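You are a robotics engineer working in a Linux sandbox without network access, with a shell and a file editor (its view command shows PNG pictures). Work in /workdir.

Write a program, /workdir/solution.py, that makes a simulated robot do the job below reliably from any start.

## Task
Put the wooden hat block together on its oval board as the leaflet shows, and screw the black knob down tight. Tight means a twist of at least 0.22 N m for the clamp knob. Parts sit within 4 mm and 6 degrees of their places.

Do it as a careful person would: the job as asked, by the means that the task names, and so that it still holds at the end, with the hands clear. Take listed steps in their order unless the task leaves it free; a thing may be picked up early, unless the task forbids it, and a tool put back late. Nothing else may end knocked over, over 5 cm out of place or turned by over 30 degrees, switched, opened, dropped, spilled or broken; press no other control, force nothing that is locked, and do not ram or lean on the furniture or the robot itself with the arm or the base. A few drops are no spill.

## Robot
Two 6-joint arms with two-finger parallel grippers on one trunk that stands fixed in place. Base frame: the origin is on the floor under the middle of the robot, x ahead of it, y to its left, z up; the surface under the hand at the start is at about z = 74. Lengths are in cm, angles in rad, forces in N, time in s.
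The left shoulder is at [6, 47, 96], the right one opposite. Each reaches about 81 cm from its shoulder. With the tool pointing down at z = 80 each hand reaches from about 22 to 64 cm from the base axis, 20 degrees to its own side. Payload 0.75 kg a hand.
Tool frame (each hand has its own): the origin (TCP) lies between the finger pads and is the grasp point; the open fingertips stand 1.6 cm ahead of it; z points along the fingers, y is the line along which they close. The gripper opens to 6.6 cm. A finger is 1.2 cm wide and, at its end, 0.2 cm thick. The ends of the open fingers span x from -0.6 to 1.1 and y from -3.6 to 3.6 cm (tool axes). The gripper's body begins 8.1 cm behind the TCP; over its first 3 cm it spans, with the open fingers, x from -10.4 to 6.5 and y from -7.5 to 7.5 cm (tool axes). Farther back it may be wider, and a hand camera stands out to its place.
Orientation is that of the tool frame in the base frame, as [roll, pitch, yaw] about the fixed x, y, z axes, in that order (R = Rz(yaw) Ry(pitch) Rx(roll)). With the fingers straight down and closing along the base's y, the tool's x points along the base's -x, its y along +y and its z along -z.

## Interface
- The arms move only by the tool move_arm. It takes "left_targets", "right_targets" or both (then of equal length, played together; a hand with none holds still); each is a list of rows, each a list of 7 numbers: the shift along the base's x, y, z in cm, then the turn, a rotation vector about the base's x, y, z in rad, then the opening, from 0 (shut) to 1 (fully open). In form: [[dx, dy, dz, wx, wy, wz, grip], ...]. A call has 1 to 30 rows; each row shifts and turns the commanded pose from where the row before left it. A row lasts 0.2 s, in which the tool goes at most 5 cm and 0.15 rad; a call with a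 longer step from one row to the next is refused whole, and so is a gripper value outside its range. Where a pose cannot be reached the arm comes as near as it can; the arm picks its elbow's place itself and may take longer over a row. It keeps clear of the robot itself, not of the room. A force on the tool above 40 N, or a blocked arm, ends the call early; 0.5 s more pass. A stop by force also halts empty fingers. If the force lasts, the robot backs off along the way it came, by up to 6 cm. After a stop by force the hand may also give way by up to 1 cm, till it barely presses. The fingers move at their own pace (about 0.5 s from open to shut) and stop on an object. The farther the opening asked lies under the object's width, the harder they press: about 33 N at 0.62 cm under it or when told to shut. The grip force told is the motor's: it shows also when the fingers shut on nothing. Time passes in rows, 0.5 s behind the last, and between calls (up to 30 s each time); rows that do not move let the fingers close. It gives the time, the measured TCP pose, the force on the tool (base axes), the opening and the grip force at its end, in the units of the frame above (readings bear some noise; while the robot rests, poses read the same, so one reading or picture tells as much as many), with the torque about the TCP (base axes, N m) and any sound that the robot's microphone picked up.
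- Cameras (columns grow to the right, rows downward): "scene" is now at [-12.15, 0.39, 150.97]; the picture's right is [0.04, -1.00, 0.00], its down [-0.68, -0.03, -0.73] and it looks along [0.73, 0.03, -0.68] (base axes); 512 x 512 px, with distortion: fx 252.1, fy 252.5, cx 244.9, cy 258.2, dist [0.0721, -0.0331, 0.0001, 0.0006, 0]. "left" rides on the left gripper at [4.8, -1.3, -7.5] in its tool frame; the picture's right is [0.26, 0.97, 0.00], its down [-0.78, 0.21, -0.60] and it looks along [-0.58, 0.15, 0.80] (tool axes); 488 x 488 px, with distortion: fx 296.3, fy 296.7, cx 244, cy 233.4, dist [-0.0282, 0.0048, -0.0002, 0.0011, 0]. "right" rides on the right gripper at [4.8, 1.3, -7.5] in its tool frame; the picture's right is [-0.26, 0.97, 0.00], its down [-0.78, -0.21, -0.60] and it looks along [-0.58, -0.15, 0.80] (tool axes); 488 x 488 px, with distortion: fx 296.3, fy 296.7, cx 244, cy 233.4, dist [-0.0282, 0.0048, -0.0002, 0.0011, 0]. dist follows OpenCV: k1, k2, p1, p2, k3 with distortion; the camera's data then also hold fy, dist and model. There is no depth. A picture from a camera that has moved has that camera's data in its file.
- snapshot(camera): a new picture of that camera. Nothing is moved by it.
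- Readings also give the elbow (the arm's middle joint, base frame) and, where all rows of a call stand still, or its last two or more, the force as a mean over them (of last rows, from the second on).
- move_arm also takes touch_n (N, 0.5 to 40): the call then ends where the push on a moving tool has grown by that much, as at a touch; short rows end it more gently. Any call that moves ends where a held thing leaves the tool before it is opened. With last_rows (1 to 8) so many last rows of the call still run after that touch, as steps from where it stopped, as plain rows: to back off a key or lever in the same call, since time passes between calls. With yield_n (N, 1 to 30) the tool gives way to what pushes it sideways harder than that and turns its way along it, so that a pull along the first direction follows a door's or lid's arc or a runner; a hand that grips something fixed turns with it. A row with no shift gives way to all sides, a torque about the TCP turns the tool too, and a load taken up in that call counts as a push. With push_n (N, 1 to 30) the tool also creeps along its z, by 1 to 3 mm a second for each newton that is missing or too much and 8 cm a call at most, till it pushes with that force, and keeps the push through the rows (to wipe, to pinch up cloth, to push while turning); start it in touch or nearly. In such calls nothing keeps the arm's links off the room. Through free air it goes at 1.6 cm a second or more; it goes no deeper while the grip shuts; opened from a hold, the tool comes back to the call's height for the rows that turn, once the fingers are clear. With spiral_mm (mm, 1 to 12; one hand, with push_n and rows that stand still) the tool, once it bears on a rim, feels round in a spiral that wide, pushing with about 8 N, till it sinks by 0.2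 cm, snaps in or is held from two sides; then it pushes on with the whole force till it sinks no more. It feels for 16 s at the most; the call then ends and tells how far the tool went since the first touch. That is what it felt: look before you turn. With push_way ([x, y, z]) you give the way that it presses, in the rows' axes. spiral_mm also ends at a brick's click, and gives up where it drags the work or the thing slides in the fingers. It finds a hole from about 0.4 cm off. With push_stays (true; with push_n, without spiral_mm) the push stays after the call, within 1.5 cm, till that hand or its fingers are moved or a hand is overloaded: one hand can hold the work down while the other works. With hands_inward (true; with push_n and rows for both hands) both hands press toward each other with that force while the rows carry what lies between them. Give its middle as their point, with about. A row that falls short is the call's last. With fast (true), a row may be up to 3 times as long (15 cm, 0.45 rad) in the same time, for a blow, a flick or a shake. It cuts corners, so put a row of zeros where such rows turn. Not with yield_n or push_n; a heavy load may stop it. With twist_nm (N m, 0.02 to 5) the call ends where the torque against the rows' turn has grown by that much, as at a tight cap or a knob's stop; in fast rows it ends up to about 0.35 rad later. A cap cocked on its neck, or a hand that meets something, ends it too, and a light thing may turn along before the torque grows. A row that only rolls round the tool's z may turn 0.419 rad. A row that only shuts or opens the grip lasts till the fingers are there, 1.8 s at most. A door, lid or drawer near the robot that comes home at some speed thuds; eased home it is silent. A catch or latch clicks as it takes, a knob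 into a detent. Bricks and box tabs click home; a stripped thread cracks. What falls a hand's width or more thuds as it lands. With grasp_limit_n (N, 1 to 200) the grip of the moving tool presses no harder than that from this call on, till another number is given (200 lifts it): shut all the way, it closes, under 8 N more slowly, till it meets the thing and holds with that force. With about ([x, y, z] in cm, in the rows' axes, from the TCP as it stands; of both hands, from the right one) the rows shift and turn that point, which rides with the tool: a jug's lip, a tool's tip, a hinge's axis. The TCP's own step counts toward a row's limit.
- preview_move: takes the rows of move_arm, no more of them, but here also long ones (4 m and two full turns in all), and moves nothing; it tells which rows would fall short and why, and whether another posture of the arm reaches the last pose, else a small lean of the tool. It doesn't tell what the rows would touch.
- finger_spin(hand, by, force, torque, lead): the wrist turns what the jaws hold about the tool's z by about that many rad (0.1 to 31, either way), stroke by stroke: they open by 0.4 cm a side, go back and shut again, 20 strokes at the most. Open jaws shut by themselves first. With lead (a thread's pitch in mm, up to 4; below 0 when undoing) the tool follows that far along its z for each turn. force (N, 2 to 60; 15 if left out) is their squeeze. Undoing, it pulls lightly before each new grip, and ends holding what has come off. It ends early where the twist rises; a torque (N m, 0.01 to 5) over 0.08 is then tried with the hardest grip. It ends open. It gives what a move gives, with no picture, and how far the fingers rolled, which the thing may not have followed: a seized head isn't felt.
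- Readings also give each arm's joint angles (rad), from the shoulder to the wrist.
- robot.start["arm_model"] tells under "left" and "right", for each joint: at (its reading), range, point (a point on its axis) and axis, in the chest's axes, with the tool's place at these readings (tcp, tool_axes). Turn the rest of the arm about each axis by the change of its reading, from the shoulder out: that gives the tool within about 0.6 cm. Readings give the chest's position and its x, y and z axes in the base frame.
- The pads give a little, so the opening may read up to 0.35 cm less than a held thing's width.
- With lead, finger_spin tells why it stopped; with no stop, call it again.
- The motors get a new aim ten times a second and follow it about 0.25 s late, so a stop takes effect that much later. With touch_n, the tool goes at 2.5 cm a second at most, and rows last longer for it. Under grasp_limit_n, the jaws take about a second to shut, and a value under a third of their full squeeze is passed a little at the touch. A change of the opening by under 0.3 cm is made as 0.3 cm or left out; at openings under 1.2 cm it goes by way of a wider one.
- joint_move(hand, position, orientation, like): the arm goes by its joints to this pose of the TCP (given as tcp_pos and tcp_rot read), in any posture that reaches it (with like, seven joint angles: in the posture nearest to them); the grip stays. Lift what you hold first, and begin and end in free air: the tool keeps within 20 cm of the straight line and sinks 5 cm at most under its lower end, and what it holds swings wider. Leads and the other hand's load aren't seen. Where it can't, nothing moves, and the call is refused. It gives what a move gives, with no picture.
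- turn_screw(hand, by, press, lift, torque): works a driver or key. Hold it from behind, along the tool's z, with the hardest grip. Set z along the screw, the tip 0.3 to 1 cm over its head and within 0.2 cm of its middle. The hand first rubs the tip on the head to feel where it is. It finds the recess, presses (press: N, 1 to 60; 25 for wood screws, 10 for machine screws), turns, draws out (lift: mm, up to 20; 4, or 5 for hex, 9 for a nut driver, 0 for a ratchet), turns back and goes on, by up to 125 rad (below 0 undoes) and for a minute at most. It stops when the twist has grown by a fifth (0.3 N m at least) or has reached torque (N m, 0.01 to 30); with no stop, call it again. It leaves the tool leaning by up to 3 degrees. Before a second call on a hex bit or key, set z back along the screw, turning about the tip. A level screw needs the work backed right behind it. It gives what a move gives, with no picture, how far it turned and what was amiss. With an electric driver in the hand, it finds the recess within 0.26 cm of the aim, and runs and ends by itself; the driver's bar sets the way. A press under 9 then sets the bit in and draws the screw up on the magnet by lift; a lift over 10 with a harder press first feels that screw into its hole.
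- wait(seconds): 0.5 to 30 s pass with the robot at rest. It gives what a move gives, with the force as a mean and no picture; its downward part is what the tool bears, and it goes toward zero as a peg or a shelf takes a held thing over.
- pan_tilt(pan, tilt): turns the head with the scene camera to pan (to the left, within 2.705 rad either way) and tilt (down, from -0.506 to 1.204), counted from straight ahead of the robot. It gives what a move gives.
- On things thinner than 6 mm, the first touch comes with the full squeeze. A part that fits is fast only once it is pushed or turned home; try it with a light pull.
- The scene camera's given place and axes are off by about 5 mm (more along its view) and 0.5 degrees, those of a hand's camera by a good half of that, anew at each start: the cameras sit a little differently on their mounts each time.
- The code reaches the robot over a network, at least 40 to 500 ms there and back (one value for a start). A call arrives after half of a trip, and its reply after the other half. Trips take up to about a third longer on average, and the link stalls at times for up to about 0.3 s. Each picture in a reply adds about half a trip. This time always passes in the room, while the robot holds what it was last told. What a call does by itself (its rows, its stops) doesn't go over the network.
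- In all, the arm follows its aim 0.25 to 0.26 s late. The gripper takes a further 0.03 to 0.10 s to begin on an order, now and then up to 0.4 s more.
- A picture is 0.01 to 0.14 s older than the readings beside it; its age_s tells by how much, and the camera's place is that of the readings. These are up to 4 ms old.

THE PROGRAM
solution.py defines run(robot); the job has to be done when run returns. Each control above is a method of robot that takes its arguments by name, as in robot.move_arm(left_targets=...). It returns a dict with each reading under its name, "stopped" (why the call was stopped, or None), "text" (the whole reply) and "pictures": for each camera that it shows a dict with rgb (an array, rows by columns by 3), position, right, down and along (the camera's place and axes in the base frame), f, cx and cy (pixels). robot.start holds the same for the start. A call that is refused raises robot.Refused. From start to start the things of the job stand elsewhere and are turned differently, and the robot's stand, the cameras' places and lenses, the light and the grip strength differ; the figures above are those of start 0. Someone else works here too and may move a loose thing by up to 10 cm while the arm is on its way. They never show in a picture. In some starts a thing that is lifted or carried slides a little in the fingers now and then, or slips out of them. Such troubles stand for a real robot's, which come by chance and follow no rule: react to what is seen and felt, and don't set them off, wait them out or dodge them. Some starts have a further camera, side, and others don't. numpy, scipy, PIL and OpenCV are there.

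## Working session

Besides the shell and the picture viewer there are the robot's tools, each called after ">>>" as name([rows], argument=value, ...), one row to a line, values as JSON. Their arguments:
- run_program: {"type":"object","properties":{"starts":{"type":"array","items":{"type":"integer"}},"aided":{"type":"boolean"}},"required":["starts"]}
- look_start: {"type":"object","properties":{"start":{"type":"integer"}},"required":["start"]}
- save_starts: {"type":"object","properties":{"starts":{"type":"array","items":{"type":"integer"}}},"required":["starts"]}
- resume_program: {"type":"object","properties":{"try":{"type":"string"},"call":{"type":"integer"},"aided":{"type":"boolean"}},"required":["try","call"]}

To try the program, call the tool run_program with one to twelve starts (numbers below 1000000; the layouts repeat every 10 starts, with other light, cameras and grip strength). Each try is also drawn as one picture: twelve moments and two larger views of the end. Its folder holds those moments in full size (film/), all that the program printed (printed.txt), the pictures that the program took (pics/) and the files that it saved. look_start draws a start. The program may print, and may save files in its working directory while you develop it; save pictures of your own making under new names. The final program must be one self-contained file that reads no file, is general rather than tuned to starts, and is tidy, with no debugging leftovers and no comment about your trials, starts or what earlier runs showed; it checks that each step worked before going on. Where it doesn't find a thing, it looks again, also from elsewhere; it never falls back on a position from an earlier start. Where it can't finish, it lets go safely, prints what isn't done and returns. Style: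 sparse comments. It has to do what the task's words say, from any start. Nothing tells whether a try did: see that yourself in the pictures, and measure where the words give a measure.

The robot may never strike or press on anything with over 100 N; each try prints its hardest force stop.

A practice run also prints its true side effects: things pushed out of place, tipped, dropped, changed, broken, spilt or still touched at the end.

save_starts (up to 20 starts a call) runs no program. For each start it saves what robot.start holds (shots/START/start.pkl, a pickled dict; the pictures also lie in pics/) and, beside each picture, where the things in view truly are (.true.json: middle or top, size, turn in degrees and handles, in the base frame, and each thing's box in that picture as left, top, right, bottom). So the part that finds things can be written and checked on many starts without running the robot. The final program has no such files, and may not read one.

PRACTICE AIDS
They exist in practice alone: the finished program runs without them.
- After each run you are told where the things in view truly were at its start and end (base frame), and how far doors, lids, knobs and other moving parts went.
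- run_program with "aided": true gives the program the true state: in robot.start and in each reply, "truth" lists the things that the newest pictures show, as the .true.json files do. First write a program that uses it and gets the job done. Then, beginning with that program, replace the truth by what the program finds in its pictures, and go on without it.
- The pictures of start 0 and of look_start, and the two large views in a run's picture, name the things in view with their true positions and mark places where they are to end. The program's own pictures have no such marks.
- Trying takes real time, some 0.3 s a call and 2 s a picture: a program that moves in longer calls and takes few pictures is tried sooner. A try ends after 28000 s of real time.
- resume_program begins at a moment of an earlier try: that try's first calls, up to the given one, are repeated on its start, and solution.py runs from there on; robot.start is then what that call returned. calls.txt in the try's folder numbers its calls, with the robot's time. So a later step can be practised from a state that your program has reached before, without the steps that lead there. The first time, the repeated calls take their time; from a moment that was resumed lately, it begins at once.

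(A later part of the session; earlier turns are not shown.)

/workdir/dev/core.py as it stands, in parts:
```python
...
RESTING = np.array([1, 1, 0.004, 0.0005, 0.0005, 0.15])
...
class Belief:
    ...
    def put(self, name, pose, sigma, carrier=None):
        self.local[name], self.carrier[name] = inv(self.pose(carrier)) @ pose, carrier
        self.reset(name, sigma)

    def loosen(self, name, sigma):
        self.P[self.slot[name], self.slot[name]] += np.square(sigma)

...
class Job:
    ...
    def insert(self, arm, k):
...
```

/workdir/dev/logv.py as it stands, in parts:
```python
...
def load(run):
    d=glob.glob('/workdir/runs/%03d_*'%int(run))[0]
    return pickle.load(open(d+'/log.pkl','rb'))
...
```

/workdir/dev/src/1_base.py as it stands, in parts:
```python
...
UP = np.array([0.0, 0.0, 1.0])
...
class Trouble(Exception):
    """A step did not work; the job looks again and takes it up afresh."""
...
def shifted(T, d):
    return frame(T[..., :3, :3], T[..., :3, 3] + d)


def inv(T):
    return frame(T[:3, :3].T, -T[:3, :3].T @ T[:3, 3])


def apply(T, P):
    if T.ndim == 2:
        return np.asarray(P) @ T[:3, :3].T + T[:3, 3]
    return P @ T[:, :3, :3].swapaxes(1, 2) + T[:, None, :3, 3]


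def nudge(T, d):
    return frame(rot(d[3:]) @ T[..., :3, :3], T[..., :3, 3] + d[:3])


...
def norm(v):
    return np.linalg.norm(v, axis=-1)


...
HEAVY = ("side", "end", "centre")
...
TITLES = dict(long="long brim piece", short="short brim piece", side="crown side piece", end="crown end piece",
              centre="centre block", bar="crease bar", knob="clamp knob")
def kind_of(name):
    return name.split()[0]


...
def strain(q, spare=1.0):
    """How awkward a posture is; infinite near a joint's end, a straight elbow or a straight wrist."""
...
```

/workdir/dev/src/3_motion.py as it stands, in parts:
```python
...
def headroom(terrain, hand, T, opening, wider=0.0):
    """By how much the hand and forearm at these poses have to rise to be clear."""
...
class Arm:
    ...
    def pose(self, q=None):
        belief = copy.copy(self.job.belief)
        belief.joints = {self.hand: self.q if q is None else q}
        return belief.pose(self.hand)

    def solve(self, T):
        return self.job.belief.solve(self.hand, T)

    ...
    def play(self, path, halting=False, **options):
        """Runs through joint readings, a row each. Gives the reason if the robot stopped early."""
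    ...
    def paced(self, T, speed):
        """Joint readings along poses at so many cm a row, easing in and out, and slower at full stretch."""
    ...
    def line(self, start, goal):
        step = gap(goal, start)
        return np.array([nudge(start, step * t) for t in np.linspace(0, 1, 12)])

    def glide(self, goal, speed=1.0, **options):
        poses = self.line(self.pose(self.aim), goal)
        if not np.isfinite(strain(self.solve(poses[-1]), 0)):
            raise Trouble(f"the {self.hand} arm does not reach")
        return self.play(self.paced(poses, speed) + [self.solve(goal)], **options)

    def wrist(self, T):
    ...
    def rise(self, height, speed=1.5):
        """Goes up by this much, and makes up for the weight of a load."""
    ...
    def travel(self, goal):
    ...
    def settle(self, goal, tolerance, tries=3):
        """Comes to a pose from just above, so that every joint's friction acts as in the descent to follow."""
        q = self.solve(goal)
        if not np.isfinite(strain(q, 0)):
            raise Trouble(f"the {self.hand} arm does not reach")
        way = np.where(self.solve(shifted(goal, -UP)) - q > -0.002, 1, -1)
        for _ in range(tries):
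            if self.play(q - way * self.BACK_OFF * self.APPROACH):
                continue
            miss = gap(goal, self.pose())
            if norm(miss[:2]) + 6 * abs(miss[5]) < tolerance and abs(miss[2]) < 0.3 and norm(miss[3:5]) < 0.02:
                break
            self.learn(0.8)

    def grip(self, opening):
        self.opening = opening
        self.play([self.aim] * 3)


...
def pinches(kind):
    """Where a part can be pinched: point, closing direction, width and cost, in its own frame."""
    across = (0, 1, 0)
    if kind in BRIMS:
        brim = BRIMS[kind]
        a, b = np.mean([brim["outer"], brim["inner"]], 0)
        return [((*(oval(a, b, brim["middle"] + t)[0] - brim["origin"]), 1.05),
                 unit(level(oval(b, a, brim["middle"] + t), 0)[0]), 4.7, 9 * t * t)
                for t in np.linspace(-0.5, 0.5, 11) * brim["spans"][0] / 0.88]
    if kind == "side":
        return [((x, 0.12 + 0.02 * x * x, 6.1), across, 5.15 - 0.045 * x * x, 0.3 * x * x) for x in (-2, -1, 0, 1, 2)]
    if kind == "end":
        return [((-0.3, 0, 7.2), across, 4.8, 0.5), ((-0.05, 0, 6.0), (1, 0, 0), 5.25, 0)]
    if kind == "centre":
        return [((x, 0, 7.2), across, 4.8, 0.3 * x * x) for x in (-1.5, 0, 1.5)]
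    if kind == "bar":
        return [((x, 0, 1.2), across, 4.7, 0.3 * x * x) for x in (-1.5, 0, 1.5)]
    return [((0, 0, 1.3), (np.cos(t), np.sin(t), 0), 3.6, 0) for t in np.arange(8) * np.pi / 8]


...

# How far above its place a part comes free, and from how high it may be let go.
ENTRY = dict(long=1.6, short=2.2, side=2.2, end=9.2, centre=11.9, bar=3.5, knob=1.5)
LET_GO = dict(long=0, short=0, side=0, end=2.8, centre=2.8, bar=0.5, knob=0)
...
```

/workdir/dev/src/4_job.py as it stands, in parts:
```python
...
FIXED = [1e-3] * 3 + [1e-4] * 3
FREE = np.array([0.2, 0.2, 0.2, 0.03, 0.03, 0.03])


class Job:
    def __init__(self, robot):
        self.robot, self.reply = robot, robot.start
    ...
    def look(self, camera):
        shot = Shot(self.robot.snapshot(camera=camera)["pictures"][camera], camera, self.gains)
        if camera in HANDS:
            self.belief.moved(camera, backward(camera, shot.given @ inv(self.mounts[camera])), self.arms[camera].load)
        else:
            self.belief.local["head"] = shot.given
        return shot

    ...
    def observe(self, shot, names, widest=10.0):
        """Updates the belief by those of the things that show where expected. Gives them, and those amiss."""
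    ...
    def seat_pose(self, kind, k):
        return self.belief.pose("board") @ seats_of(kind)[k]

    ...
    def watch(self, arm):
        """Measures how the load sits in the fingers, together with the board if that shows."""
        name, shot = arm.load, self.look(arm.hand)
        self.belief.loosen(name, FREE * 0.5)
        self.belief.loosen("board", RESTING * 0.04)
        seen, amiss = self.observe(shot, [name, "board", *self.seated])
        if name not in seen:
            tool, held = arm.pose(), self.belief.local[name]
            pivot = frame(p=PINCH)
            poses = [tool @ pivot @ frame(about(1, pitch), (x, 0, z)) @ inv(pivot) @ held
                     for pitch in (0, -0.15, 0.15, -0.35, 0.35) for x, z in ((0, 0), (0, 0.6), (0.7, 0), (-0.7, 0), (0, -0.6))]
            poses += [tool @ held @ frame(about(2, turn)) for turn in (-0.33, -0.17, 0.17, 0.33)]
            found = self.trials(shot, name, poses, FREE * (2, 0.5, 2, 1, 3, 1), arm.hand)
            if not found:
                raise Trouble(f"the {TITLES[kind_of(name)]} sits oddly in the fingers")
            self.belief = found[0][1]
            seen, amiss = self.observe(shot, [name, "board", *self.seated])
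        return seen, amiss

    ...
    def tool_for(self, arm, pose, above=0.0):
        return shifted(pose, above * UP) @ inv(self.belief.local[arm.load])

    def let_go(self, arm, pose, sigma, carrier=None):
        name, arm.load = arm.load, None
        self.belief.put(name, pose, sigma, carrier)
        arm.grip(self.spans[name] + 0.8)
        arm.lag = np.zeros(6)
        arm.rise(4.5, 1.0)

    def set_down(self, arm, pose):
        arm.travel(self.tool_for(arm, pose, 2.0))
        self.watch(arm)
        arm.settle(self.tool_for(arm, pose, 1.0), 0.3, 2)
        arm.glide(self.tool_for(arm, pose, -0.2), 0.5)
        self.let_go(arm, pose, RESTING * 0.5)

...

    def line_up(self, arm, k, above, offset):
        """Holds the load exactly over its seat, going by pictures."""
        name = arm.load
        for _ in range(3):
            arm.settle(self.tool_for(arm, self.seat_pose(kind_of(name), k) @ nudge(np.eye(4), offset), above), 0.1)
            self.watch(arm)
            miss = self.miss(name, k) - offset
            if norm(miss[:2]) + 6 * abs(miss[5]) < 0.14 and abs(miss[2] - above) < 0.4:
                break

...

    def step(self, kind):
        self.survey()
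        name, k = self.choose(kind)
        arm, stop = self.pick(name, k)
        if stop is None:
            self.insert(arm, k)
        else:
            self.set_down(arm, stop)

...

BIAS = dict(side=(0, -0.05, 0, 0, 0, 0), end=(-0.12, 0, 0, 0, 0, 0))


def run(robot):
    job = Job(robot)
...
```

```bash
cd /workdir; cat dev/src/dbg.py dev/res.py dev/build.py dev/logv.py; ls runs/019_start1; tail -c 5000 runs/019_start1/printed.txt
```

```text
import pickle as _pk, os as _os, time as _tm, traceback as _tb, functools as _ft, sys as _sys
np.set_printoptions(precision=3, suppress=True, linewidth=200)
_NAMES={'block board':'board','long brim piece':'long','short brim piece':'short','crown side piece':'side','crown end piece':'end','centre block':'centre','dark crease bar':'bar','clamp knob':'knob'}
_S=dict(n=0,log=[],job=None,truth=None,t0=_tm.time(),t=0)
class _Rec:
    def __init__(s,r): s._r=r; s.start=r.start; s.Refused=r.Refused; _S['log'].append(('start',{},dict(r.start)))
    def __getattr__(s,n):
        if n.startswith('_'): raise AttributeError(n)
        def f(**k):
            _S['n']+=1
            try: r=getattr(s._r,n)(**k)
            except s.Refused as e:
                _S['log'].append((n,k,str(e))); _p('REFUSED',n,e); raise
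            _S['log'].append((n,k,dict(r))); _S['t']=r.get('time_s',_S['t'])
            if r.get('truth'): _S['truth']=r['truth']
            extra=[l[:200] for l in r['text'].split('\n') if l.strip() and not l.startswith(('left_','right_','chest','head','time')) and 'joints allow' not in l and n!='snapshot']
            extra=[l for l in extra if not l.startswith(('stops so far','stopped in'))]
            if r.get('stopped') or extra: _p('NOTE',n,(r.get('stopped') or '')[:100],extra[:4])
            return r
        return f
def _p(*a): print('%4d %6.1f'%(_S['n'],_S['t']),*a)
def _f(m): return '(%.2f %.2f %.2f | %.1f %.1f %.1f)'%(*m[:3],*np.degrees(m[3:]))
def _xy(T): return '(%.1f %.1f %.1f %.0f)'%(*T[:3,3],np.degrees(np.arctan2(T[1,0],T[0,0])))
def _wrap(cls,name,after=None,before=None):
    if not hasattr(cls,name): return
    old=getattr(cls,name)
    def new(s,*a,**k):
        if before: before(s,*a,**k)
        r=old(s,*a,**k)
        if after: after(s,r,*a,**k)
        return r
    setattr(cls,name,new)
def _keep(job,shot,tag):
    _S.setdefault('views',[]).append((_S['n'],tag,shot.camera,copy.copy(job.belief).__dict__|dict(P=job.belief.P.astype(np.float32),local=dict(job.belief.local),carrier=dict(job.belief.carrier),joints=dict(job.belief.joints),offsets={h:v.copy() for h,v in job.belief.offsets.items()}),dict(job.gains)))
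_fit=fit
def fit(belief,shot,names,widest=10.0):
    r=_fit(belief,shot,names,widest); _S['shares']=r[1]; return r
def _sh(): return ' '.join('%s:%.2f/%d'%(n.replace(' ',''),*v) for n,v in _S.get('shares',{}).items())
_wrap(Job,'observe',lambda s,r,shot,names,*a:(_keep(s,shot,'observe'),_p('  observe',shot.camera[:5],_sh(),'AMISS %s'%r[1] if r[1] else '')))
_wrap(Job,'look',lambda s,r,c:_S.update(shot=r))
_wrap(Job,'inspect',lambda s,r,shot,name:(_keep(s,shot,'inspect'),_p('  inspect',name,_xy(s.belief.pose(name)))))
def _survey(s,r,*a):
    _keep(s,_S['shot'],'survey'); _p('survey',' '.join(n.replace(' ','')+_xy(s.belief.pose(n)) for n in bodies(s.belief) if n not in s.seated and s.belief.carrier[n] is None),'LOST %s'%s.lost() if s.lost() else '')
_wrap(Job,'survey',_survey)
_wrap(Job,'calibrate',lambda s,r,h:_p('calibrated',h,s.belief.offsets[h][:9],'sd',np.sqrt(np.diag(s.belief.P))[s.belief.slot[h]][:9],'mount',_f(gap(s.belief.local[h+' camera'],s.mounts[h]))))
def _plan(s,r,name,k):
    if r[1] is None: _p('  plan',name,k,'none'); return
    G=GRASPS[kind_of(name)][0][r[2]]
    _p('  plan',name,k,'%.2f'%r[0],r[1],'at',apply(G,PINCH).round(1),'lean %.0f'%np.degrees(np.arcsin(G[2,0])),'' if r[3] is None else 'stop '+_xy(r[3]))
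_wrap(Job,'plan',_plan)
def _watch(s,r,arm):
    n=arm.load; k=min((0,1),key=lambda k:norm(s.miss(n,k)))
    _p('  held',n,'w %.2f'%arm.width,'in hand',_f(gap(s.belief.local[n],_S.get('held',s.belief.local[n]))),'slack',_f(s.belief.offsets[arm.hand][9:]),'miss',_f(s.miss(n,k)) if norm(s.miss(n,k)[:2])<5 else '')
_wrap(Job,'watch',_watch,lambda s,arm:_S.update(held=s.belief.local[arm.load].copy()))
_wrap(Arm,'settle',lambda s,r,goal,*a:_p('  settle',_S['n']-_S['n0'],_f(gap(s.pose(),goal)),'lag',(s.lag*1000).round()),lambda s,*a:_S.update(n0=_S['n']))
_wrap(Arm,'glide',lambda s,r,goal,*a,**k:_p('  glide',_f(gap(s.pose(),goal)),'F',s.job.reply[s.hand+'_force']))
_wrap(Arm,'rise',lambda s,r,*a:_p('  rise',_f(gap(s.pose(),s.pose(s.aim))),'lag',(s.lag*1000).round()))
_wrap(Arm,'grip',lambda s,r,o:_p('  grip %.2f -> %.2f'%(o,s.width),s.job.reply[s.hand+'_grasp_force']))
_wrap(Job,'insert',lambda s,r,arm,k:_p('SEATED',' '.join(n.replace(' ','')+_f(s.miss(n,j)) for n,j in s.seated.items())))
def _checkpoint(s,*a):
    r=s.robot; s.robot=None; rep=s.reply; s.reply={k:v for k,v in rep.items() if k!='pictures'}
    arms=s.arms; s.arms={h:{k:v for k,v in a.__dict__.items() if k!='job'} for h,a in arms.items()}; b=s.belief; s.belief=b.__dict__
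    _pk.dump(s.__dict__,open('cp_%d.pkl'%_S['n'],'wb')); s.robot,s.arms,s.belief,s.reply=r,arms,b,rep; _p('CHECKPOINT',a,'real %.0f'%(_tm.time()-_S['t0']))
_wrap(Job,'step',None,_checkpoint)
def _restore(robot,blob,n):
    job=Job.__new__(Job); job.__dict__.update(_pk.loads(blob)); job.robot=robot
    b=Belief(); b.__dict__.update(job.belief); job.belief=b
    for h,d in list(job.arms.items()):
        a=Arm.__new__(Arm); a.sense=np.zeros(6); a.__dict__.update(d); a.job=job; job.arms[h]=a
    _S['n']=_S['base']=n; return job
_main=run
def run(robot):
    try: _main(_Rec(robot))
    except Exception: print(''.join(l for l in _tb.format_exc().splitlines(True) if 'in new' not in l and 'r=old' not in l and '^^' not in l)[-900:])
    finally:
        _p('END real %.0f cpu %.0f'%(_tm.time()-_S['t0'],_tm.process_time()))
        _pk.dump(dict(log=_S['log'],views=_S.get('views',[]),base=_S.get('base',0)),open('log.pkl','wb'))
import sys,glob,base64,subprocess,zlib
run,n,code=int(sys.argv[1]),int(sys.argv[2]),sys.argv[3]
d=glob.glob('/workdir/runs/%03d_*'%run)[0]
blob=base64.b64encode(zlib.compress(open(f'{d}/cp_{n}.pkl','rb').read())).decode()
body=''.join('    '+l+'\n' for l in code.split('\n'))
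open('/tmp/xr.py','w').write(f"import base64 as _b64, zlib as _zl\n_BLOB={blob!r}\ndef _main(robot):\n    job=_restore(robot,_zl.decompress(_b64.b64decode(_BLOB)),{n})\n{body}")
subprocess.run(['python','/workdir/dev/build.py','dbg','/tmp/xr.py']); print(d.split('/')[-1],n)
import sys,glob
src=''.join(open(f).read() for f in sorted(glob.glob('/workdir/dev/src/[0-9]_*.py')))
open('/workdir/dev/core.py','w').write(src)
mode=sys.argv[1] if len(sys.argv)>1 else None
if mode=='final': open('/workdir/solution.py','w').write(src)
elif mode: open('/workdir/solution.py','w').write(src+'\n\n'+open('/workdir/dev/src/dbg.py').read()+''.join('\n\n'+open(f).read() for f in sys.argv[2:]))
import sys; sys.path.insert(0,'/workdir/dev')
from dtools import *
def load(run):
    d=glob.glob('/workdir/runs/%03d_*'%int(run))[0]
    return pickle.load(open(d+'/log.pkl','rb'))
def belief_of(v):
    b=Belief(); b.__dict__.update(copy.deepcopy(v[3])); b.P=b.P.astype(float); return b
def shot_of(L,v,base=0):
    cam=v[2].split()[0]
    for i in range(min(v[0]-base,len(L['log'])-1),-1,-1):
        r=L['log'][i][2]
        if isinstance(r,dict) and cam in (r.get('pictures') or {}): return Shot(r['pictures'][cam],cam,dict(v[4]))
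def tile(ims,cols,path):
    h=max(i.shape[0] for i in ims); w=max(i.shape[1] for i in ims)
    out=np.zeros((h*((len(ims)+cols-1)//cols),w*cols,3),np.uint8)
    for k,i in enumerate(ims): out[k//cols*h:k//cols*h+i.shape[0],k%cols*w:k%cols*w+i.shape[1]]=i
    cv2.imwrite(path,out[...,::-1])
if __name__=='__main__':
    L=load(sys.argv[1]); want=[int(a) for a in sys.argv[2].split(',')]; scale=float(sys.argv[3]) if len(sys.argv)>3 else 1.3
    base=L.get('base',0); ims=[]
    for n in want:
        vs=[v for v in L['views'] if v[0]<=n]; v=vs[-1]
        im=overlay(belief_of(v),shot_of(L,v,base),scale=scale); cv2.putText(im,'%d %s'%(v[0],v[1]),(5,20),0,.6,(255,255,0),2); ims.append(im)
    tile(ims,min(len(ims),3 if len(ims)>4 else 2),'/tmp/v.png')
calls.txt
cp_169.pkl
cp_201.pkl
cp_227.pkl
cp_256.pkl
film
film.png
log.pkl
pics
printed.txt
solution.py
0.01 | -0.0 0.0 -0.0) miss 
 252  549.1   settle 2 (0.06 -0.04 0.18 | -0.0 -0.2 -0.0) lag [ -2. -15.  -9.   5.   2.  -7.]
 253  551.0   glide (0.05 0.02 0.29 | 0.1 -0.3 -0.0) F [1.1, -0.6, 1.4]
 254  552.4   grip 6.05 -> 6.12 0.1
 255  554.6   glide (-0.42 0.33 -0.93 | 0.8 1.6 -0.3) F [1.0, -1.2, -3.0]
 256  556.0   glide (-0.03 0.02 -0.16 | -0.0 0.3 -0.0) F [2.3, -1.2, -3.4]
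 256  556.0   rise (-0.03 0.02 -0.16 | -0.0 0.3 -0.0) lag [ -1. -14.  -9.  -0.  -3.  -5.]
 256  556.0 CHECKPOINT ('end',) real 161
 258  560.0   observe scene board:0.93/120 long1:0.99/19 long2:0.83/99 short1:0.85/54 short2:0.86/54 side2:0.88/57 side1:1.00/42 
 258  560.0 survey leaflet(80.6 0.0 74.0 -88) hat(80.6 43.5 74.0 0) board(45.6 -0.1 74.0 90) centre1(58.3 -32.8 74.0 152) bar1(56.5 21.2 74.0 3) end1(57.8 -21.5 74.0 -69) end2(43.6 22.3 74.0 59) knob1(50.1 35.4 74.0 1) 
 258  560.0   plan end 1 0 6.62 right at [-0.  0.  6.] lean -20 stop (28.9 10.4 74.0 -30)
 258  560.0   plan end 1 1 1.25 right at [-0.  0.  6.] lean -5 
 258  560.0   plan end 2 0 1.70 left at [-0.  0.  6.] lean 0 
 258  560.0   plan end 2 1 4.27 left at [-0.3  0.   7.2] lean 35 
 258  560.0   plan end 2 0 1.70 left at [-0.  0.  6.] lean 0 
 260  566.2   inspect end 2 (43.7 22.4 74.0 60)
 260  566.2   plan end 2 0 1.71 left at [-0.  0.  6.] lean 0 
 262  572.3   settle 1 (-0.02 0.01 0.32 | -0.5 0.1 0.1) lag [ -4.  -7. -10.   8.  -5. -11.]
 263  572.3   observe left  end2:0.98/140 
 264  575.2   glide (0.24 0.02 0.14 | 0.0 -0.5 -0.2) F [0.0, -0.5, 2.7]
 265  576.8   grip 0.00 -> 5.10 20.4
 266  578.7   glide (-0.08 0.11 -0.27 | 0.4 0.3 -0.2) F [1.6, -0.4, -5.7]
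 266  578.7   rise (-0.08 0.11 -0.26 | 0.4 0.3 -0.2) lag [ -4.  -7. -10.   8.  -5. -11.]
 267  578.7   observe left  end2:0.98/166 board:0.91/53 short1:0.94/25 
 267  578.7   held end 2 w 5.10 in hand (-0.03 0.00 -0.01 | 0.3 -0.2 -0.2) slack (-0.01 -0.02 0.07 | -0.0 -0.0 -0.0) miss 
 269  583.4   observe left  end2:0.91/166 board:0.73/41 short1:0.83/33 short2:0.93/11 side2:0.97/39 side1:1.00/43 
 269  583.4   held end 2 w 5.10 in hand (-0.00 0.01 0.00 | -0.1 -0.1 0.2) slack (0.04 -0.06 0.00 | 0.1 0.1 -0.0) miss (-0.36 0.06 10.78 | -0.2 -0.8 0.0)
 281  601.7   settle 12 (-0.06 -0.07 -0.11 | 0.1 -0.0 0.2) lag [  1. -29.   4.  -0.  -8.  -1.]
 282  601.7   observe left  board:0.78/41 short1:0.86/32 short2:0.92/12 side2:0.94/33 side1:0.94/39 AMISS {'end 2'}
 282  601.7   observe left  end2:0.96/191 board:0.80/39 short1:0.88/34 short2:0.92/12 side2:0.94/35 side1:1.00/37 
 282  601.7   held end 2 w 5.10 in hand (0.60 -0.09 -0.20 | 0.8 6.3 -0.6) slack (0.09 -0.12 -0.03 | 0.2 0.2 0.0) miss (-0.33 0.64 9.96 | 6.5 0.7 0.8)
 285  613.9   settle 3 (-0.14 0.03 -0.04 | 0.1 -0.4 0.1) lag [  1. -13. -14.  -0.   5.  -1.]
 286  613.9   observe left  end2:0.98/193 board:0.91/37 short1:0.91/34 short2:0.86/5 side2:0.97/37 side1:0.91/33 
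 286  613.9   held end 2 w 5.10 in hand (0.00 -0.01 -0.01 | 0.0 -0.0 0.0) slack (0.09 -0.06 -0.04 | 0.2 0.3 0.0) miss (-0.09 0.09 9.85 | -0.2 -0.2 0.1)
 287  616.9   glide (-0.14 -0.22 0.86 | -0.5 -0.5 -0.0) F [-0.9, -0.8, 10.9]
 288  618.7   glide (0.01 0.09 0.75 | -0.2 -0.1 -0.2) F [-0.6, 0.3, -1.3]
 289  622.2   settle 1 (0.03 0.03 -0.04 | 0.0 0.1 -0.2) lag [  1. -13. -14.  -0.   5.  -1.]
 290  622.2   observe left  end2:0.61/195 board:0.92/36 short1:0.93/32 short2:0.89/6 side2:0.99/36 side1:0.95/30 
 290  622.2   held end 2 w 5.13 in hand (0.14 -0.08 -0.15 | 0.5 1.1 0.5) slack (0.07 -0.06 -0.08 | 0.3 0.4 0.0) miss (-0.19 0.17 9.90 | 1.5 0.3 -0.7)
 292  629.8   settle 2 (0.03 0.04 0.15 | 0.0 0.0 -0.3) lag [ -1. -12. -11.   2.   5.  -2.]
 293  629.8   observe left  board:0.93/34 short1:0.91/27 side2:0.99/35 side1:1.00/27 AMISS {'end 2'}
 293  629.8   observe left  end2:0.96/180 board:0.92/34 short1:0.96/33 side2:0.99/38 side1:1.00/42 
 293  629.8   held end 2 w 5.13 in hand (-0.85 0.15 0.08 | -1.2 -8.2 -1.1) slack (0.09 -0.09 -0.13 | 0.4 0.5 0.0) miss (0.04 -0.91 10.03 | -8.0 -1.4 0.7)
 305  649.7   settle 12 (-0.09 0.09 0.16 | -0.3 -0.1 -0.1) lag [ -1. -38.  22.   5. -16.  -3.]
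 306  649.7   observe left  board:0.88/38 short1:0.86/32 short2:1.00/13 side2:0.79/29 side1:0.68/43 AMISS {'end 2'}
 306  649.7   observe left  end2:0.95/180 board:0.89/39 short1:0.88/31 short2:1.00/13 side2:0.76/32 side1:0.69/67 
 306  649.7   held end 2 w 5.10 in hand (-2.06 -0.02 -0.45 | 0.3 -20.4 -0.6) slack (0.06 -0.09 -0.07 | 0.4 0.4 0.0) miss (-0.15 -1.97 10.42 | -20.2 0.8 0.5)
Traceback (most recent call last):
  File "solution.py", line 1534, in run
    try: _main(_Rec(robot))
  File "solution.py", line 1545, in _main
    for kind in ('side','side','end','end','end'): job.step(kind)
  File "solution.py", line 1432, in step
    self.insert(arm, k)
  File "solution.py", line 1413, in insert
    arm.glide(tool(entry - 1.2, offset), 0.35)
  File "solution.py", line 854, in glide
    raise Trouble(f"the {self.hand} arm does not reach")
<run_path>.Trouble: the left arm does not reach

 306  649.7 END real 259 cpu 24
```

```bash
cd /workdir; python dev/logv.py 19 227,269,282,286,290,293 1.2; grep -n "SEATED\|held side\|glide\|settle" runs/019_start1/printed.txt | sed -n 1,45p | cut -c1-220
```

```text
11: 175  379.4   settle 1 (-0.20 0.11 -1.07 | 0.5 1.0 -0.1) lag [  5. -13. -12.  -6.   5.   8.]
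13: 178  387.2   settle 2 (0.14 -0.01 0.06 | 0.1 -0.4 0.2) lag [  4. -24.  -3.  -8.  -4.  11.]
14: 179  390.4   glide (0.05 0.02 0.23 | -0.0 -0.4 0.0) F [-3.1, -1.2, 1.9]
16: 182  395.2   glide (-0.46 0.03 -1.34 | -0.5 1.5 0.4) F [2.3, 0.5, -6.7]
17: 183  396.6   glide (-0.10 0.01 -0.22 | 0.0 0.5 0.1) F [5.5, 1.5, -6.7]
20: 184  396.6   held side 2 w 4.99 in hand (-0.15 -0.28 0.03 | 1.6 -1.1 -0.7) slack (-0.01 -0.01 0.00 | 0.0 0.0 -0.0) miss 
22: 191  410.1   held side 2 w 4.99 in hand (0.00 -0.01 -0.00 | 0.1 0.0 -0.1) slack (-0.06 0.00 -0.04 | 0.1 -0.1 0.0) miss (-0.34 -0.43 4.72 | -0.5 0.2 -0.4)
23: 193  417.5   settle 2 (-0.01 -0.06 -0.02 | -0.2 -0.1 -0.1) lag [  5. -25. -12.  -3.  -4.  17.]
25: 194  417.5   held side 2 w 4.99 in hand (0.00 0.00 -0.00 | -0.0 0.0 -0.0) slack (-0.06 -0.02 -0.04 | 0.1 -0.1 0.0) miss (-0.08 -0.15 2.85 | -0.1 0.1 -0.0)
26: 195  420.5   glide (-0.03 -0.04 0.21 | -0.1 -0.0 -0.1) F [0.0, -0.5, 0.1]
27: 196  422.4   glide (-0.00 0.06 0.61 | 0.2 -0.2 -0.3) F [-4.2, -3.6, 3.5]
29: 197  422.4   held side 2 w 4.99 in hand (0.01 0.01 -0.01 | -0.1 0.2 0.0) slack (-0.07 -0.01 -0.04 | 0.1 -0.2 0.0) miss (0.11 -0.19 0.17 | -0.3 -0.1 -0.3)
31: 199  426.8   glide (-0.43 -0.38 -1.90 | -1.5 1.8 0.9) F [0.1, 0.3, -4.3]
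32: 200  428.2   glide (-0.05 -0.21 -0.49 | -0.6 0.7 0.1) F [3.2, 2.6, -3.6]
35: 201  428.2 SEATED long1(0.06 -0.02 0.07 | -0.1 -0.1 0.4) long2(-0.01 0.01 0.07 | -0.5 0.1 -0.0) short1(0.07 0.01 0.09 | 0.0 -0.1 -0.1) short2(0.03 -0.11 0.13 | 0.2 0.3 -0.3) side2(0.11 -0.11 0.07 | -1.6 -0.1 -0.3)
43: 207  445.2   settle 1 (-0.03 0.19 -0.63 | 0.8 0.7 0.1) lag [ 1. -8. -6. -8. -0. -1.]
45: 209  448.6   glide (-0.09 0.05 -0.07 | 0.2 0.2 0.4) F [0.7, 0.3, 1.9]
47: 212  452.8   glide (-0.52 0.09 -1.33 | 0.3 1.4 0.2) F [2.4, -1.0, -7.5]
48: 213  454.2   glide (-0.17 0.07 -0.23 | 0.2 0.4 0.1) F [7.7, -0.4, -6.1]
51: 214  454.2   held side 1 w 4.96 in hand (-0.04 -0.01 0.01 | 0.6 -0.4 -0.2) slack (-0.00 -0.00 0.01 | -0.0 0.0 0.0) miss 
53: 216  461.0   held side 1 w 4.96 in hand (-0.01 -0.00 0.00 | 0.0 0.1 0.1) slack (0.04 0.02 -0.14 | -0.0 0.0 0.1) miss (0.22 -0.14 4.66 | 0.0 -0.1 0.2)
54: 219  471.9   settle 3 (-0.01 0.07 -0.04 | 0.0 0.1 -0.0) lag [  3. -12. -16. -14.   2.   7.]
56: 220  471.9   held side 1 w 4.96 in hand (0.00 -0.01 -0.00 | 0.0 0.0 0.0) slack (0.03 0.02 -0.11 | -0.0 0.2 0.1) miss (-0.02 -0.11 2.88 | -0.4 -0.0 -0.1)
57: 221  474.9   glide (0.16 0.03 0.07 | -0.1 0.2 0.0) F [-0.7, 0.4, -1.1]
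58: 222  476.8   glide (0.16 0.05 0.46 | -0.1 0.2 0.1) F [-6.0, 6.9, 4.3]
60: 223  476.8   held side 1 w 4.96 in hand (-0.03 0.01 -0.01 | -0.0 -0.3 -0.1) slack (0.08 0.00 -0.05 | 0.1 0.5 0.1) miss (0.00 0.11 0.10 | -0.7 0.4 0.0)
62: 225  481.3   glide (-0.28 0.51 -1.19 | 1.6 0.7 -0.2) F [1.2, -0.6, -3.9]
63: 226  482.7   glide (-0.11 0.21 -0.44 | 0.7 0.4 0.1) F [-0.6, 0.5, -3.8]
66: 227  482.7 SEATED long1(0.06 -0.01 0.05 | -0.1 0.0 0.5) long2(-0.01 0.02 0.03 | -0.3 0.0 -0.0) short1(0.06 0.00 0.04 | 0.2 0.2 -0.2) short2(0.03 -0.11 0.12 | 0.2 0.3 -0.3) side2(-0.03 0.12 0.08 | 0.0 0.3 -0.3) side1(
77: 234  513.9   settle 1 (-0.20 -0.08 -0.33 | 0.2 0.7 -0.4) lag [  0. -17.  -1.  -3. -13.  -5.]
79: 237  521.6   settle 2 (0.08 0.12 0.18 | -0.0 -0.1 0.2) lag [  2. -22.   2.  -2. -21.  -4.]
80: 238  524.4   glide (0.25 0.08 0.29 | 0.0 -0.3 0.6) F [-1.9, 1.8, 2.8]
82: 241  528.9   glide (-0.01 0.02 -0.79 | 0.4 0.7 -0.2) F [2.0, -1.7, -4.4]
83: 242  530.3   glide (0.03 -0.05 0.37 | -0.2 -0.2 -0.1) F [14.1, -10.1, -3.7]
89: 252  549.1   settle 2 (0.06 -0.04 0.18 | -0.0 -0.2 -0.0) lag [ -2. -15.  -9.   5.   2.  -7.]
90: 253  551.0   glide (0.05 0.02 0.29 | 0.1 -0.3 -0.0) F [1.1, -0.6, 1.4]
92: 255  554.6   glide (-0.42 0.33 -0.93 | 0.8 1.6 -0.3) F [1.0, -1.2, -3.0]
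93: 256  556.0   glide (-0.03 0.02 -0.16 | -0.0 0.3 -0.0) F [2.3, -1.2, -3.4]
105: 262  572.3   settle 1 (-0.02 0.01 0.32 | -0.5 0.1 0.1) lag [ -4.  -7. -10.   8.  -5. -11.]
107: 264  575.2   glide (0.24 0.02 0.14 | 0.0 -0.5 -0.2) F [0.0, -0.5, 2.7]
109: 266  578.7   glide (-0.08 0.11 -0.27 | 0.4 0.3 -0.2) F [1.6, -0.4, -5.7]
115: 281  601.7   settle 12 (-0.06 -0.07 -0.11 | 0.1 -0.0 0.2) lag [  1. -29.   4.  -0.  -8.  -1.]
119: 285  613.9   settle 3 (-0.14 0.03 -0.04 | 0.1 -0.4 0.1) lag [  1. -13. -14.  -0.   5.  -1.]
122: 287  616.9   glide (-0.14 -0.22 0.86 | -0.5 -0.5 -0.0) F [-0.9, -0.8, 10.9]
123: 288  618.7   glide (0.01 0.09 0.75 | -0.2 -0.1 -0.2) F [-0.6, 0.3, -1.3]
```

View /tmp/v.png

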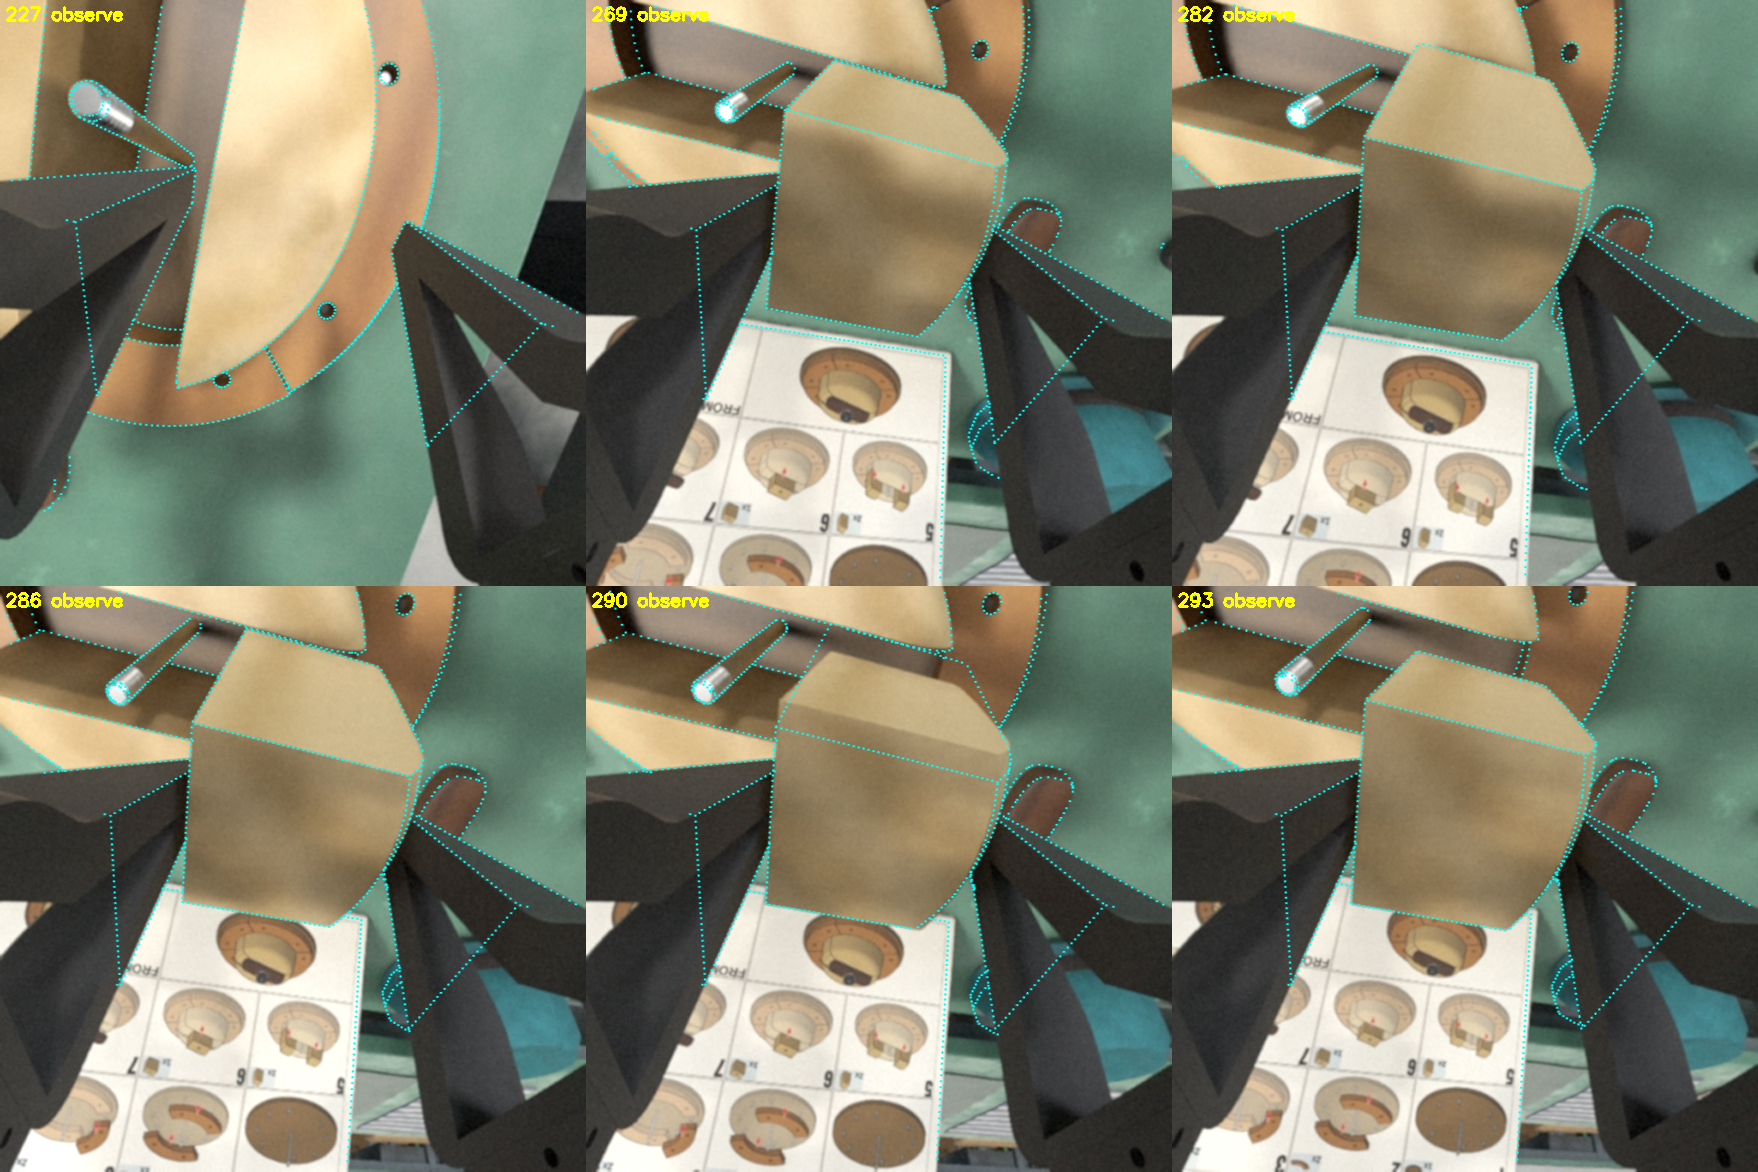

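View /workdir/start0/pics/000_scene.png

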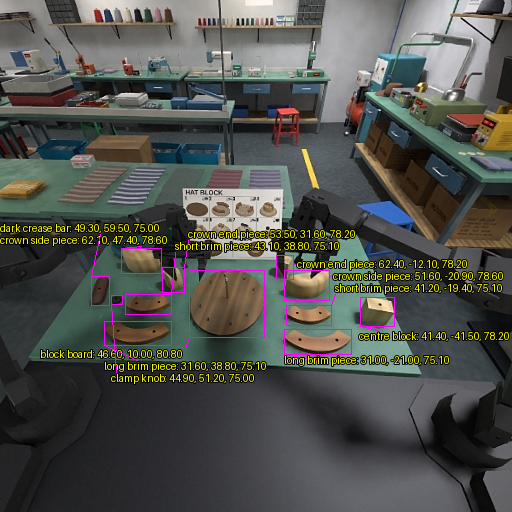

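```bash
cd /workdir; cat > /tmp/a.py <<'E'
import sys; sys.path.insert(0,'/workdir/dev')
from logv import *
L=load(19); base=L['base']
for n in list(range(269,275))+[283,284,285]:
    c,k,r=L['log'][n-base]
    if c=='move_arm':
        rows=np.array(k['left_targets']); print(n,len(rows),'cum dz',np.cumsum(rows[:,2]).round(1)[:8],'z',r['left_tcp_pos'][2],'F',r['left_force'],'q',r['left_joint angles'][1:4])
E
python /tmp/a.py; cat dev/mock.py | head -80
```

```text
270 5 cum dz [-2.9 -4.  -4.  -2.2 -1.6] z 92.26 F [10.3, -8.1, 7.4] q [0.899, 0.0, 0.599]
271 2 cum dz [0.4 0.8] z 92.29 F [6.5, -6.6, 0.7] q [0.89, 0.0, 0.616]
272 2 cum dz [0.3 0.5] z 92.88 F [-4.6, 5.9, -3.2] q [0.888, 0.0, 0.6]
273 4 cum dz [0.2 0.3 0.4 0.4] z 92.31 F [12.0, -13.8, 0.8] q [0.888, 0.0, 0.618]
274 5 cum dz [-2.  -3.4 -3.4 -1.5 -1. ] z 92.21 F [6.8, -8.1, 1.3] q [0.901, 0.0, 0.597]
283 13 cum dz [ 2.7  5.5  5.5  2.6  1.6  0.8  0.2 -0.3] z 93.51 F [-8.3, 9.0, -2.6] q [0.756, 0.0, 0.834]
284 13 cum dz [4.  6.6 6.6 3.8 2.7 1.9 1.3 0.8] z 93.4 F [0.6, -1.2, 1.9] q [0.764, 0.0, 0.82]
285 13 cum dz [4.1 6.7 6.7 3.8 2.8 2.  1.4 0.9] z 93.14 F [-3.9, 4.6, -1.2] q [0.77, 0.0, 0.82]
import sys; sys.path.insert(0,'/workdir/dev')
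from plansim import *
import core, traceback
def mock(job):
    job.rows=0; job.looks=0
    def call(control,**k):
        for h,arm in job.arms.items():
            if h+'_targets' in k:
                job.rows+=len(k[h+'_targets'])+2.5; job.belief.joints[h]=arm.aim.copy()
                w=arm.opening if arm.opening>0 else job.want
                job.reply[h+'_grip_width']=w
        job.reply.update(stopped=None,text=''); return job.reply
    job.reply=dict(job.reply); job.call=call
    def look(c): job.looks+=1
    job.look=look; job.observe=lambda shot,names,*a:(set(names),set()); job.inspect=lambda *a:None
    job.watch=lambda arm:(look(0),(set(),set()))[1]; job.survey=lambda *a:(look(0),job.park())
    P=job.plan
    def plan(name,k):
        r=P(name,k)
        if r[1]: job.want=GRASPS[kind_of(name)][1][r[2]]-.1
        return r
    job.plan=plan
if __name__=='__main__':
  for a in sys.argv[1:]:
    start=int(a)%10; job=world(start); mock(job); t=time.time(); out=[]
    if int(a)>=100:
        rng=np.random.default_rng(int(a))
        for n in PARTS:
            for _ in range(20):
                T=job.belief.pose(n); T=shifted(frame(about(2,rng.normal(0,.4))@T[:3,:3],T[:3,3]),np.r_[rng.uniform(-5,5,2),0])
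                sk=apply(T,SHAPES[kind_of(n)].skin)
                if job.terrain(n).shortfall(sk*(1,1,0)+TABLE*UP,np.zeros(len(sk)),2)<.1 and job.on_table(sk[:,:2],1).all() and min(norm(T[:2,3]-s[:2]) for s in SHOULDERS.values())<74:
                    job.belief.put(n,T,RESTING); break
    job.clear_view()
    for kind in SEATS:
        n=0
        while sum(kind_of(x)==kind for x in job.seated)<(2 if kind in PAIRS else 1):
            n+=1
            try:
                if n>6: raise Trouble('loop')
                job.step(kind)
            except Trouble as e:
                tb=[f.name for f in traceback.extract_tb(sys.exc_info()[2])][2:-1]
                name=next((a.load for a in job.arms.values() if a.load),None) or [x for x in PARTS if kind_of(x)==kind and x not in job.seated][0]
                out.append(f'{name}@{job.belief.pose(name)[:2,3].round()}: {e} {tb}')
                for h,arm in job.arms.items(): arm.load=None; side=np.sign(SHOULDERS[h][1]); arm.aim=job.belief.joints[h]=arm.solve(frame(about(2,.2*side)@DOWN,(27,56*side,108))); arm.resync()
                k=job.free_seats(kind)[0]; job.belief.put(name,job.seat_pose(kind,k),FREE,'board'); job.seated[name]=k
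    print(a,'robot %.0fs'%(job.rows*.2),'looks',job.looks,'cpu %.0fs'%(time.time()-t),out,flush=True)
```

```bash
cd /workdir; python - <<'E'
import re
p='dev/src/3_motion.py'; s=open(p).read()
s=s.replace("""        way = np.where(self.solve(shifted(goal, -UP)) - q > -0.002, 1, -1)
""","""        way = np.where(self.solve(shifted(goal, -UP)) - q > -0.002, 1, -1)
        way[1] = 1
""")
s=s.replace("""    def glide(self, goal, speed=1.0, **options):
        poses = self.line(self.pose(self.aim), goal)
        if not np.isfinite(strain(self.solve(poses[-1]), 0)):
            raise Trouble(f"the {self.hand} arm does not reach")
        return self.play(self.paced(poses, speed) + [self.solve(goal)], **options)
""","""    def glide(self, goals, speed=1.0, **options):
        \"\"\"Goes straight to a pose, or through several.\"\"\"
        poses, path = [self.pose(self.aim), *np.reshape(goals, (-1, 4, 4))], []
        if not np.isfinite(strain(self.solve(np.array(poses[1:])), 0)).all():
            raise Trouble(f"the {self.hand} arm does not reach")
        for start, goal in zip(poses, poses[1:]):
            path += self.paced(self.line(start, goal), speed) + [self.solve(goal)]
        return self.play(path, **options)
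""")
s=s.replace("[((-0.3, 0, 7.2), across, 4.8, 0.5)","[((-0.3, 0, 7.3), across, 4.8, 1.0)")
s=s.replace("""# How far above its place a part comes free, and from how high it may be let go.
""","""# How far above its place a part comes free, and from how high it may be let go.
""")
open(p,'w').write(s)

p='dev/src/4_job.py'; s=open(p).read()
a=s.index("    def let_go(self"); b=s.index("    def set_down(")
s=s[:a]+'''    def let_go(self, arm, pose, sigma, carrier=None):
        name, arm.load = arm.load, None
        self.belief.put(name, pose, sigma, carrier)
        tool, terrain = arm.pose()[None], self.terrain()
        wide = min(6.6, self.spans[name] + 1.5)
        arm.grip(wide if headroom(terrain, arm.hand, tool, wide)[0] < 0.2 else self.spans[name] + 0.8)
        arm.rise(4.5, 1.0)

'''+s[b:]
a=s.index("    def line_up(self"); b=s.index("    def step(self")
s=s[:a]+'''    def opening_for(self, kind, k):
        """Where a part goes in, against its seat: clear of the brim and midway between the crown's sides."""
        offset = np.array([-0.25 * (kind == "end"), 0.5 * (kind == "side"), 0, 0, 0, 0])
        if kind in ("end", "centre", "bar"):
            back = inv(self.seat_pose(kind, k))
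            faces = [apply(back @ self.belief.pose(name), [(-5, 2.684, 5), (5, 2.684, 5)]) for name in ("side 1", "side 2")]
            slope, middle = np.mean([np.polyfit(face[:, 0], face[:, 1], 1) for face in faces], 0)
            offset[[1, 5]] = middle if kind == "end" else 0, slope
        return offset

    def aim_for(self, arm, k, above, aside):
        kind = kind_of(arm.load)
        return self.tool_for(arm, self.seat_pose(kind, k) @ nudge(np.eye(4), self.opening_for(kind, k) + aside), above)

    def line_up(self, arm, k, above, aside):
        """Holds the load exactly over its seat, going by pictures."""
        for _ in range(3):
            arm.settle(self.aim_for(arm, k, above, aside), 0.1)
            self.watch(arm)
            miss = self.miss(arm.load, k) - self.opening_for(kind_of(arm.load), k) - aside
            if norm(miss[:2]) + 6 * abs(miss[5]) < 0.14 and abs(miss[2] - above) < 0.4:
                break

    def enter(self, arm, k, aside, cant):
        """Starts the load into its seat: straight, or canted with one edge first to part the crown's sides."""
        entry = ENTRY[kind_of(arm.load)]
        ways = [(1.1, -0.45, 1), (-0.45, -0.45, 1), (-0.8, 0.35, 1), (-1.8, 0.1, 0)] if cant else [(1.1, 0, 0), (-1.2, 0, 0)]
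        ways = [(entry + z, aside + cant * np.array([0, y, 0, -0.14 * roll, 0, 0])) for z, y, roll in ways]
        self.line_up(arm, k, *ways[0])
        arm.glide([self.aim_for(arm, k, *way) for way in ways[1:]], 0.35)
        self.watch(arm)
        return self.miss(arm.load, k)[2] < entry - 0.6

    def lower(self, arm, k, aside):
        """Lets the load down in stages, as far as the fingers can go along. Gives the height left, if it went."""
        name = arm.load
        low = headroom(self.terrain(name), arm.hand, self.aim_for(arm, k, 0, aside)[None], self.spans[name] + 0.7)[0]
        low, top = low if low > 0.3 else 0, self.miss(name, k)[2]
        for height in np.linspace(top, low + 0.3, int(np.ceil(max(top - low - 0.5, 0) / 2.5)) + 1)[1:]:
            arm.glide(self.aim_for(arm, k, height, aside), 0.7)
            if self.miss(name, k)[2] > height + 0.9:
                return None
        home = aside + (low == 0) * np.array(PRESS.get(kind_of(name), [0] * 6))
        arm.glide([self.aim_for(arm, k, above, home) for above in (low + 0.2, low or -0.3)], 0.4)
        self.watch(arm)
        return low if self.miss(name, k)[2] < low + 0.4 else None

    def insert(self, arm, k):
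        name = arm.load
        kind = kind_of(name)
        arm.travel(self.aim_for(arm, k, ENTRY[kind] + 2.0, 0))
        self.watch(arm)
        attempts = [(0, 0, 0), (0, 0, 0), (1, 0, 0), (-1, 0, 0), (0, 1, 0), (0, -1, 0)]
        if kind == "end":
            attempts = [(0, 0, 0), (0, 0, 1), (-1, 0, -1), (-1, 0, 1)]
        for x, y, cant in getattr(self, "attempts", attempts):
            aside = np.array([0.12 * x, 0.12 * y, 0, 0, 0, 0])
            low = self.lower(arm, k, aside) if self.enter(arm, k, aside, cant) else None
            if low is not None:
                break
            arm.rise(max(1.0, ENTRY[kind] + 1.5 - self.miss(name, k)[2]), 0.8)
            self.watch(arm)
        else:
            raise Trouble(f"the {TITLES[kind]} does not go in")
        miss = self.miss(name, k) * (1, 1, 0, 0, 0, 1)
        self.let_go(arm, self.seat_pose(kind, k) @ nudge(np.eye(4), miss), SEATED, "board")
        self.seated[name] = k
        self.observe(self.look(arm.hand), ["board", *self.seated])

'''+s[b:]
s=s.replace("""BIAS = dict(side=(0, -0.05, 0, 0, 0, 0), end=(-0.12, 0, 0, 0, 0, 0))


""","")
s=s.replace("""FREE = np.array([0.2, 0.2, 0.2, 0.03, 0.03, 0.03])
""","""FREE = np.array([0.2, 0.2, 0.2, 0.03, 0.03, 0.03])
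SEATED = np.array([0.15, 0.15, 0.02, 0.001, 0.001, 0.015])
# The crown's outer pieces are pressed out against the brim, to leave room for those within.
PRESS = dict(side=(0, -0.95, 0, 0, 0, 0), end=(0.55, 0, 0, 0, 0, 0))
""")
s=s.replace("""        self.belief.loosen("board", RESTING * 0.04)
""","""        self.belief.loosen("board", RESTING * 0.04)
        for other in self.seated:
            self.belief.loosen(other, SEATED * (0.3 if kind_of(other) in HEAVY else 0.05))
""")
open(p,'w').write(s)
E
python dev/res.py 19 256 "job.attempts=[(0,0,1),(0,0,-1),(0,0,0)]
job.step('end')
job.attempts=[(0,0,0),(0,0,1),(0,0,-1)]
job.step('end')
del job.attempts
job.step('centre')
job.step('bar')
job.step('bar') if 'bar 1' not in job.seated else None
job.survey()
_checkpoint(job)"
```

```text
019_start1 256
```

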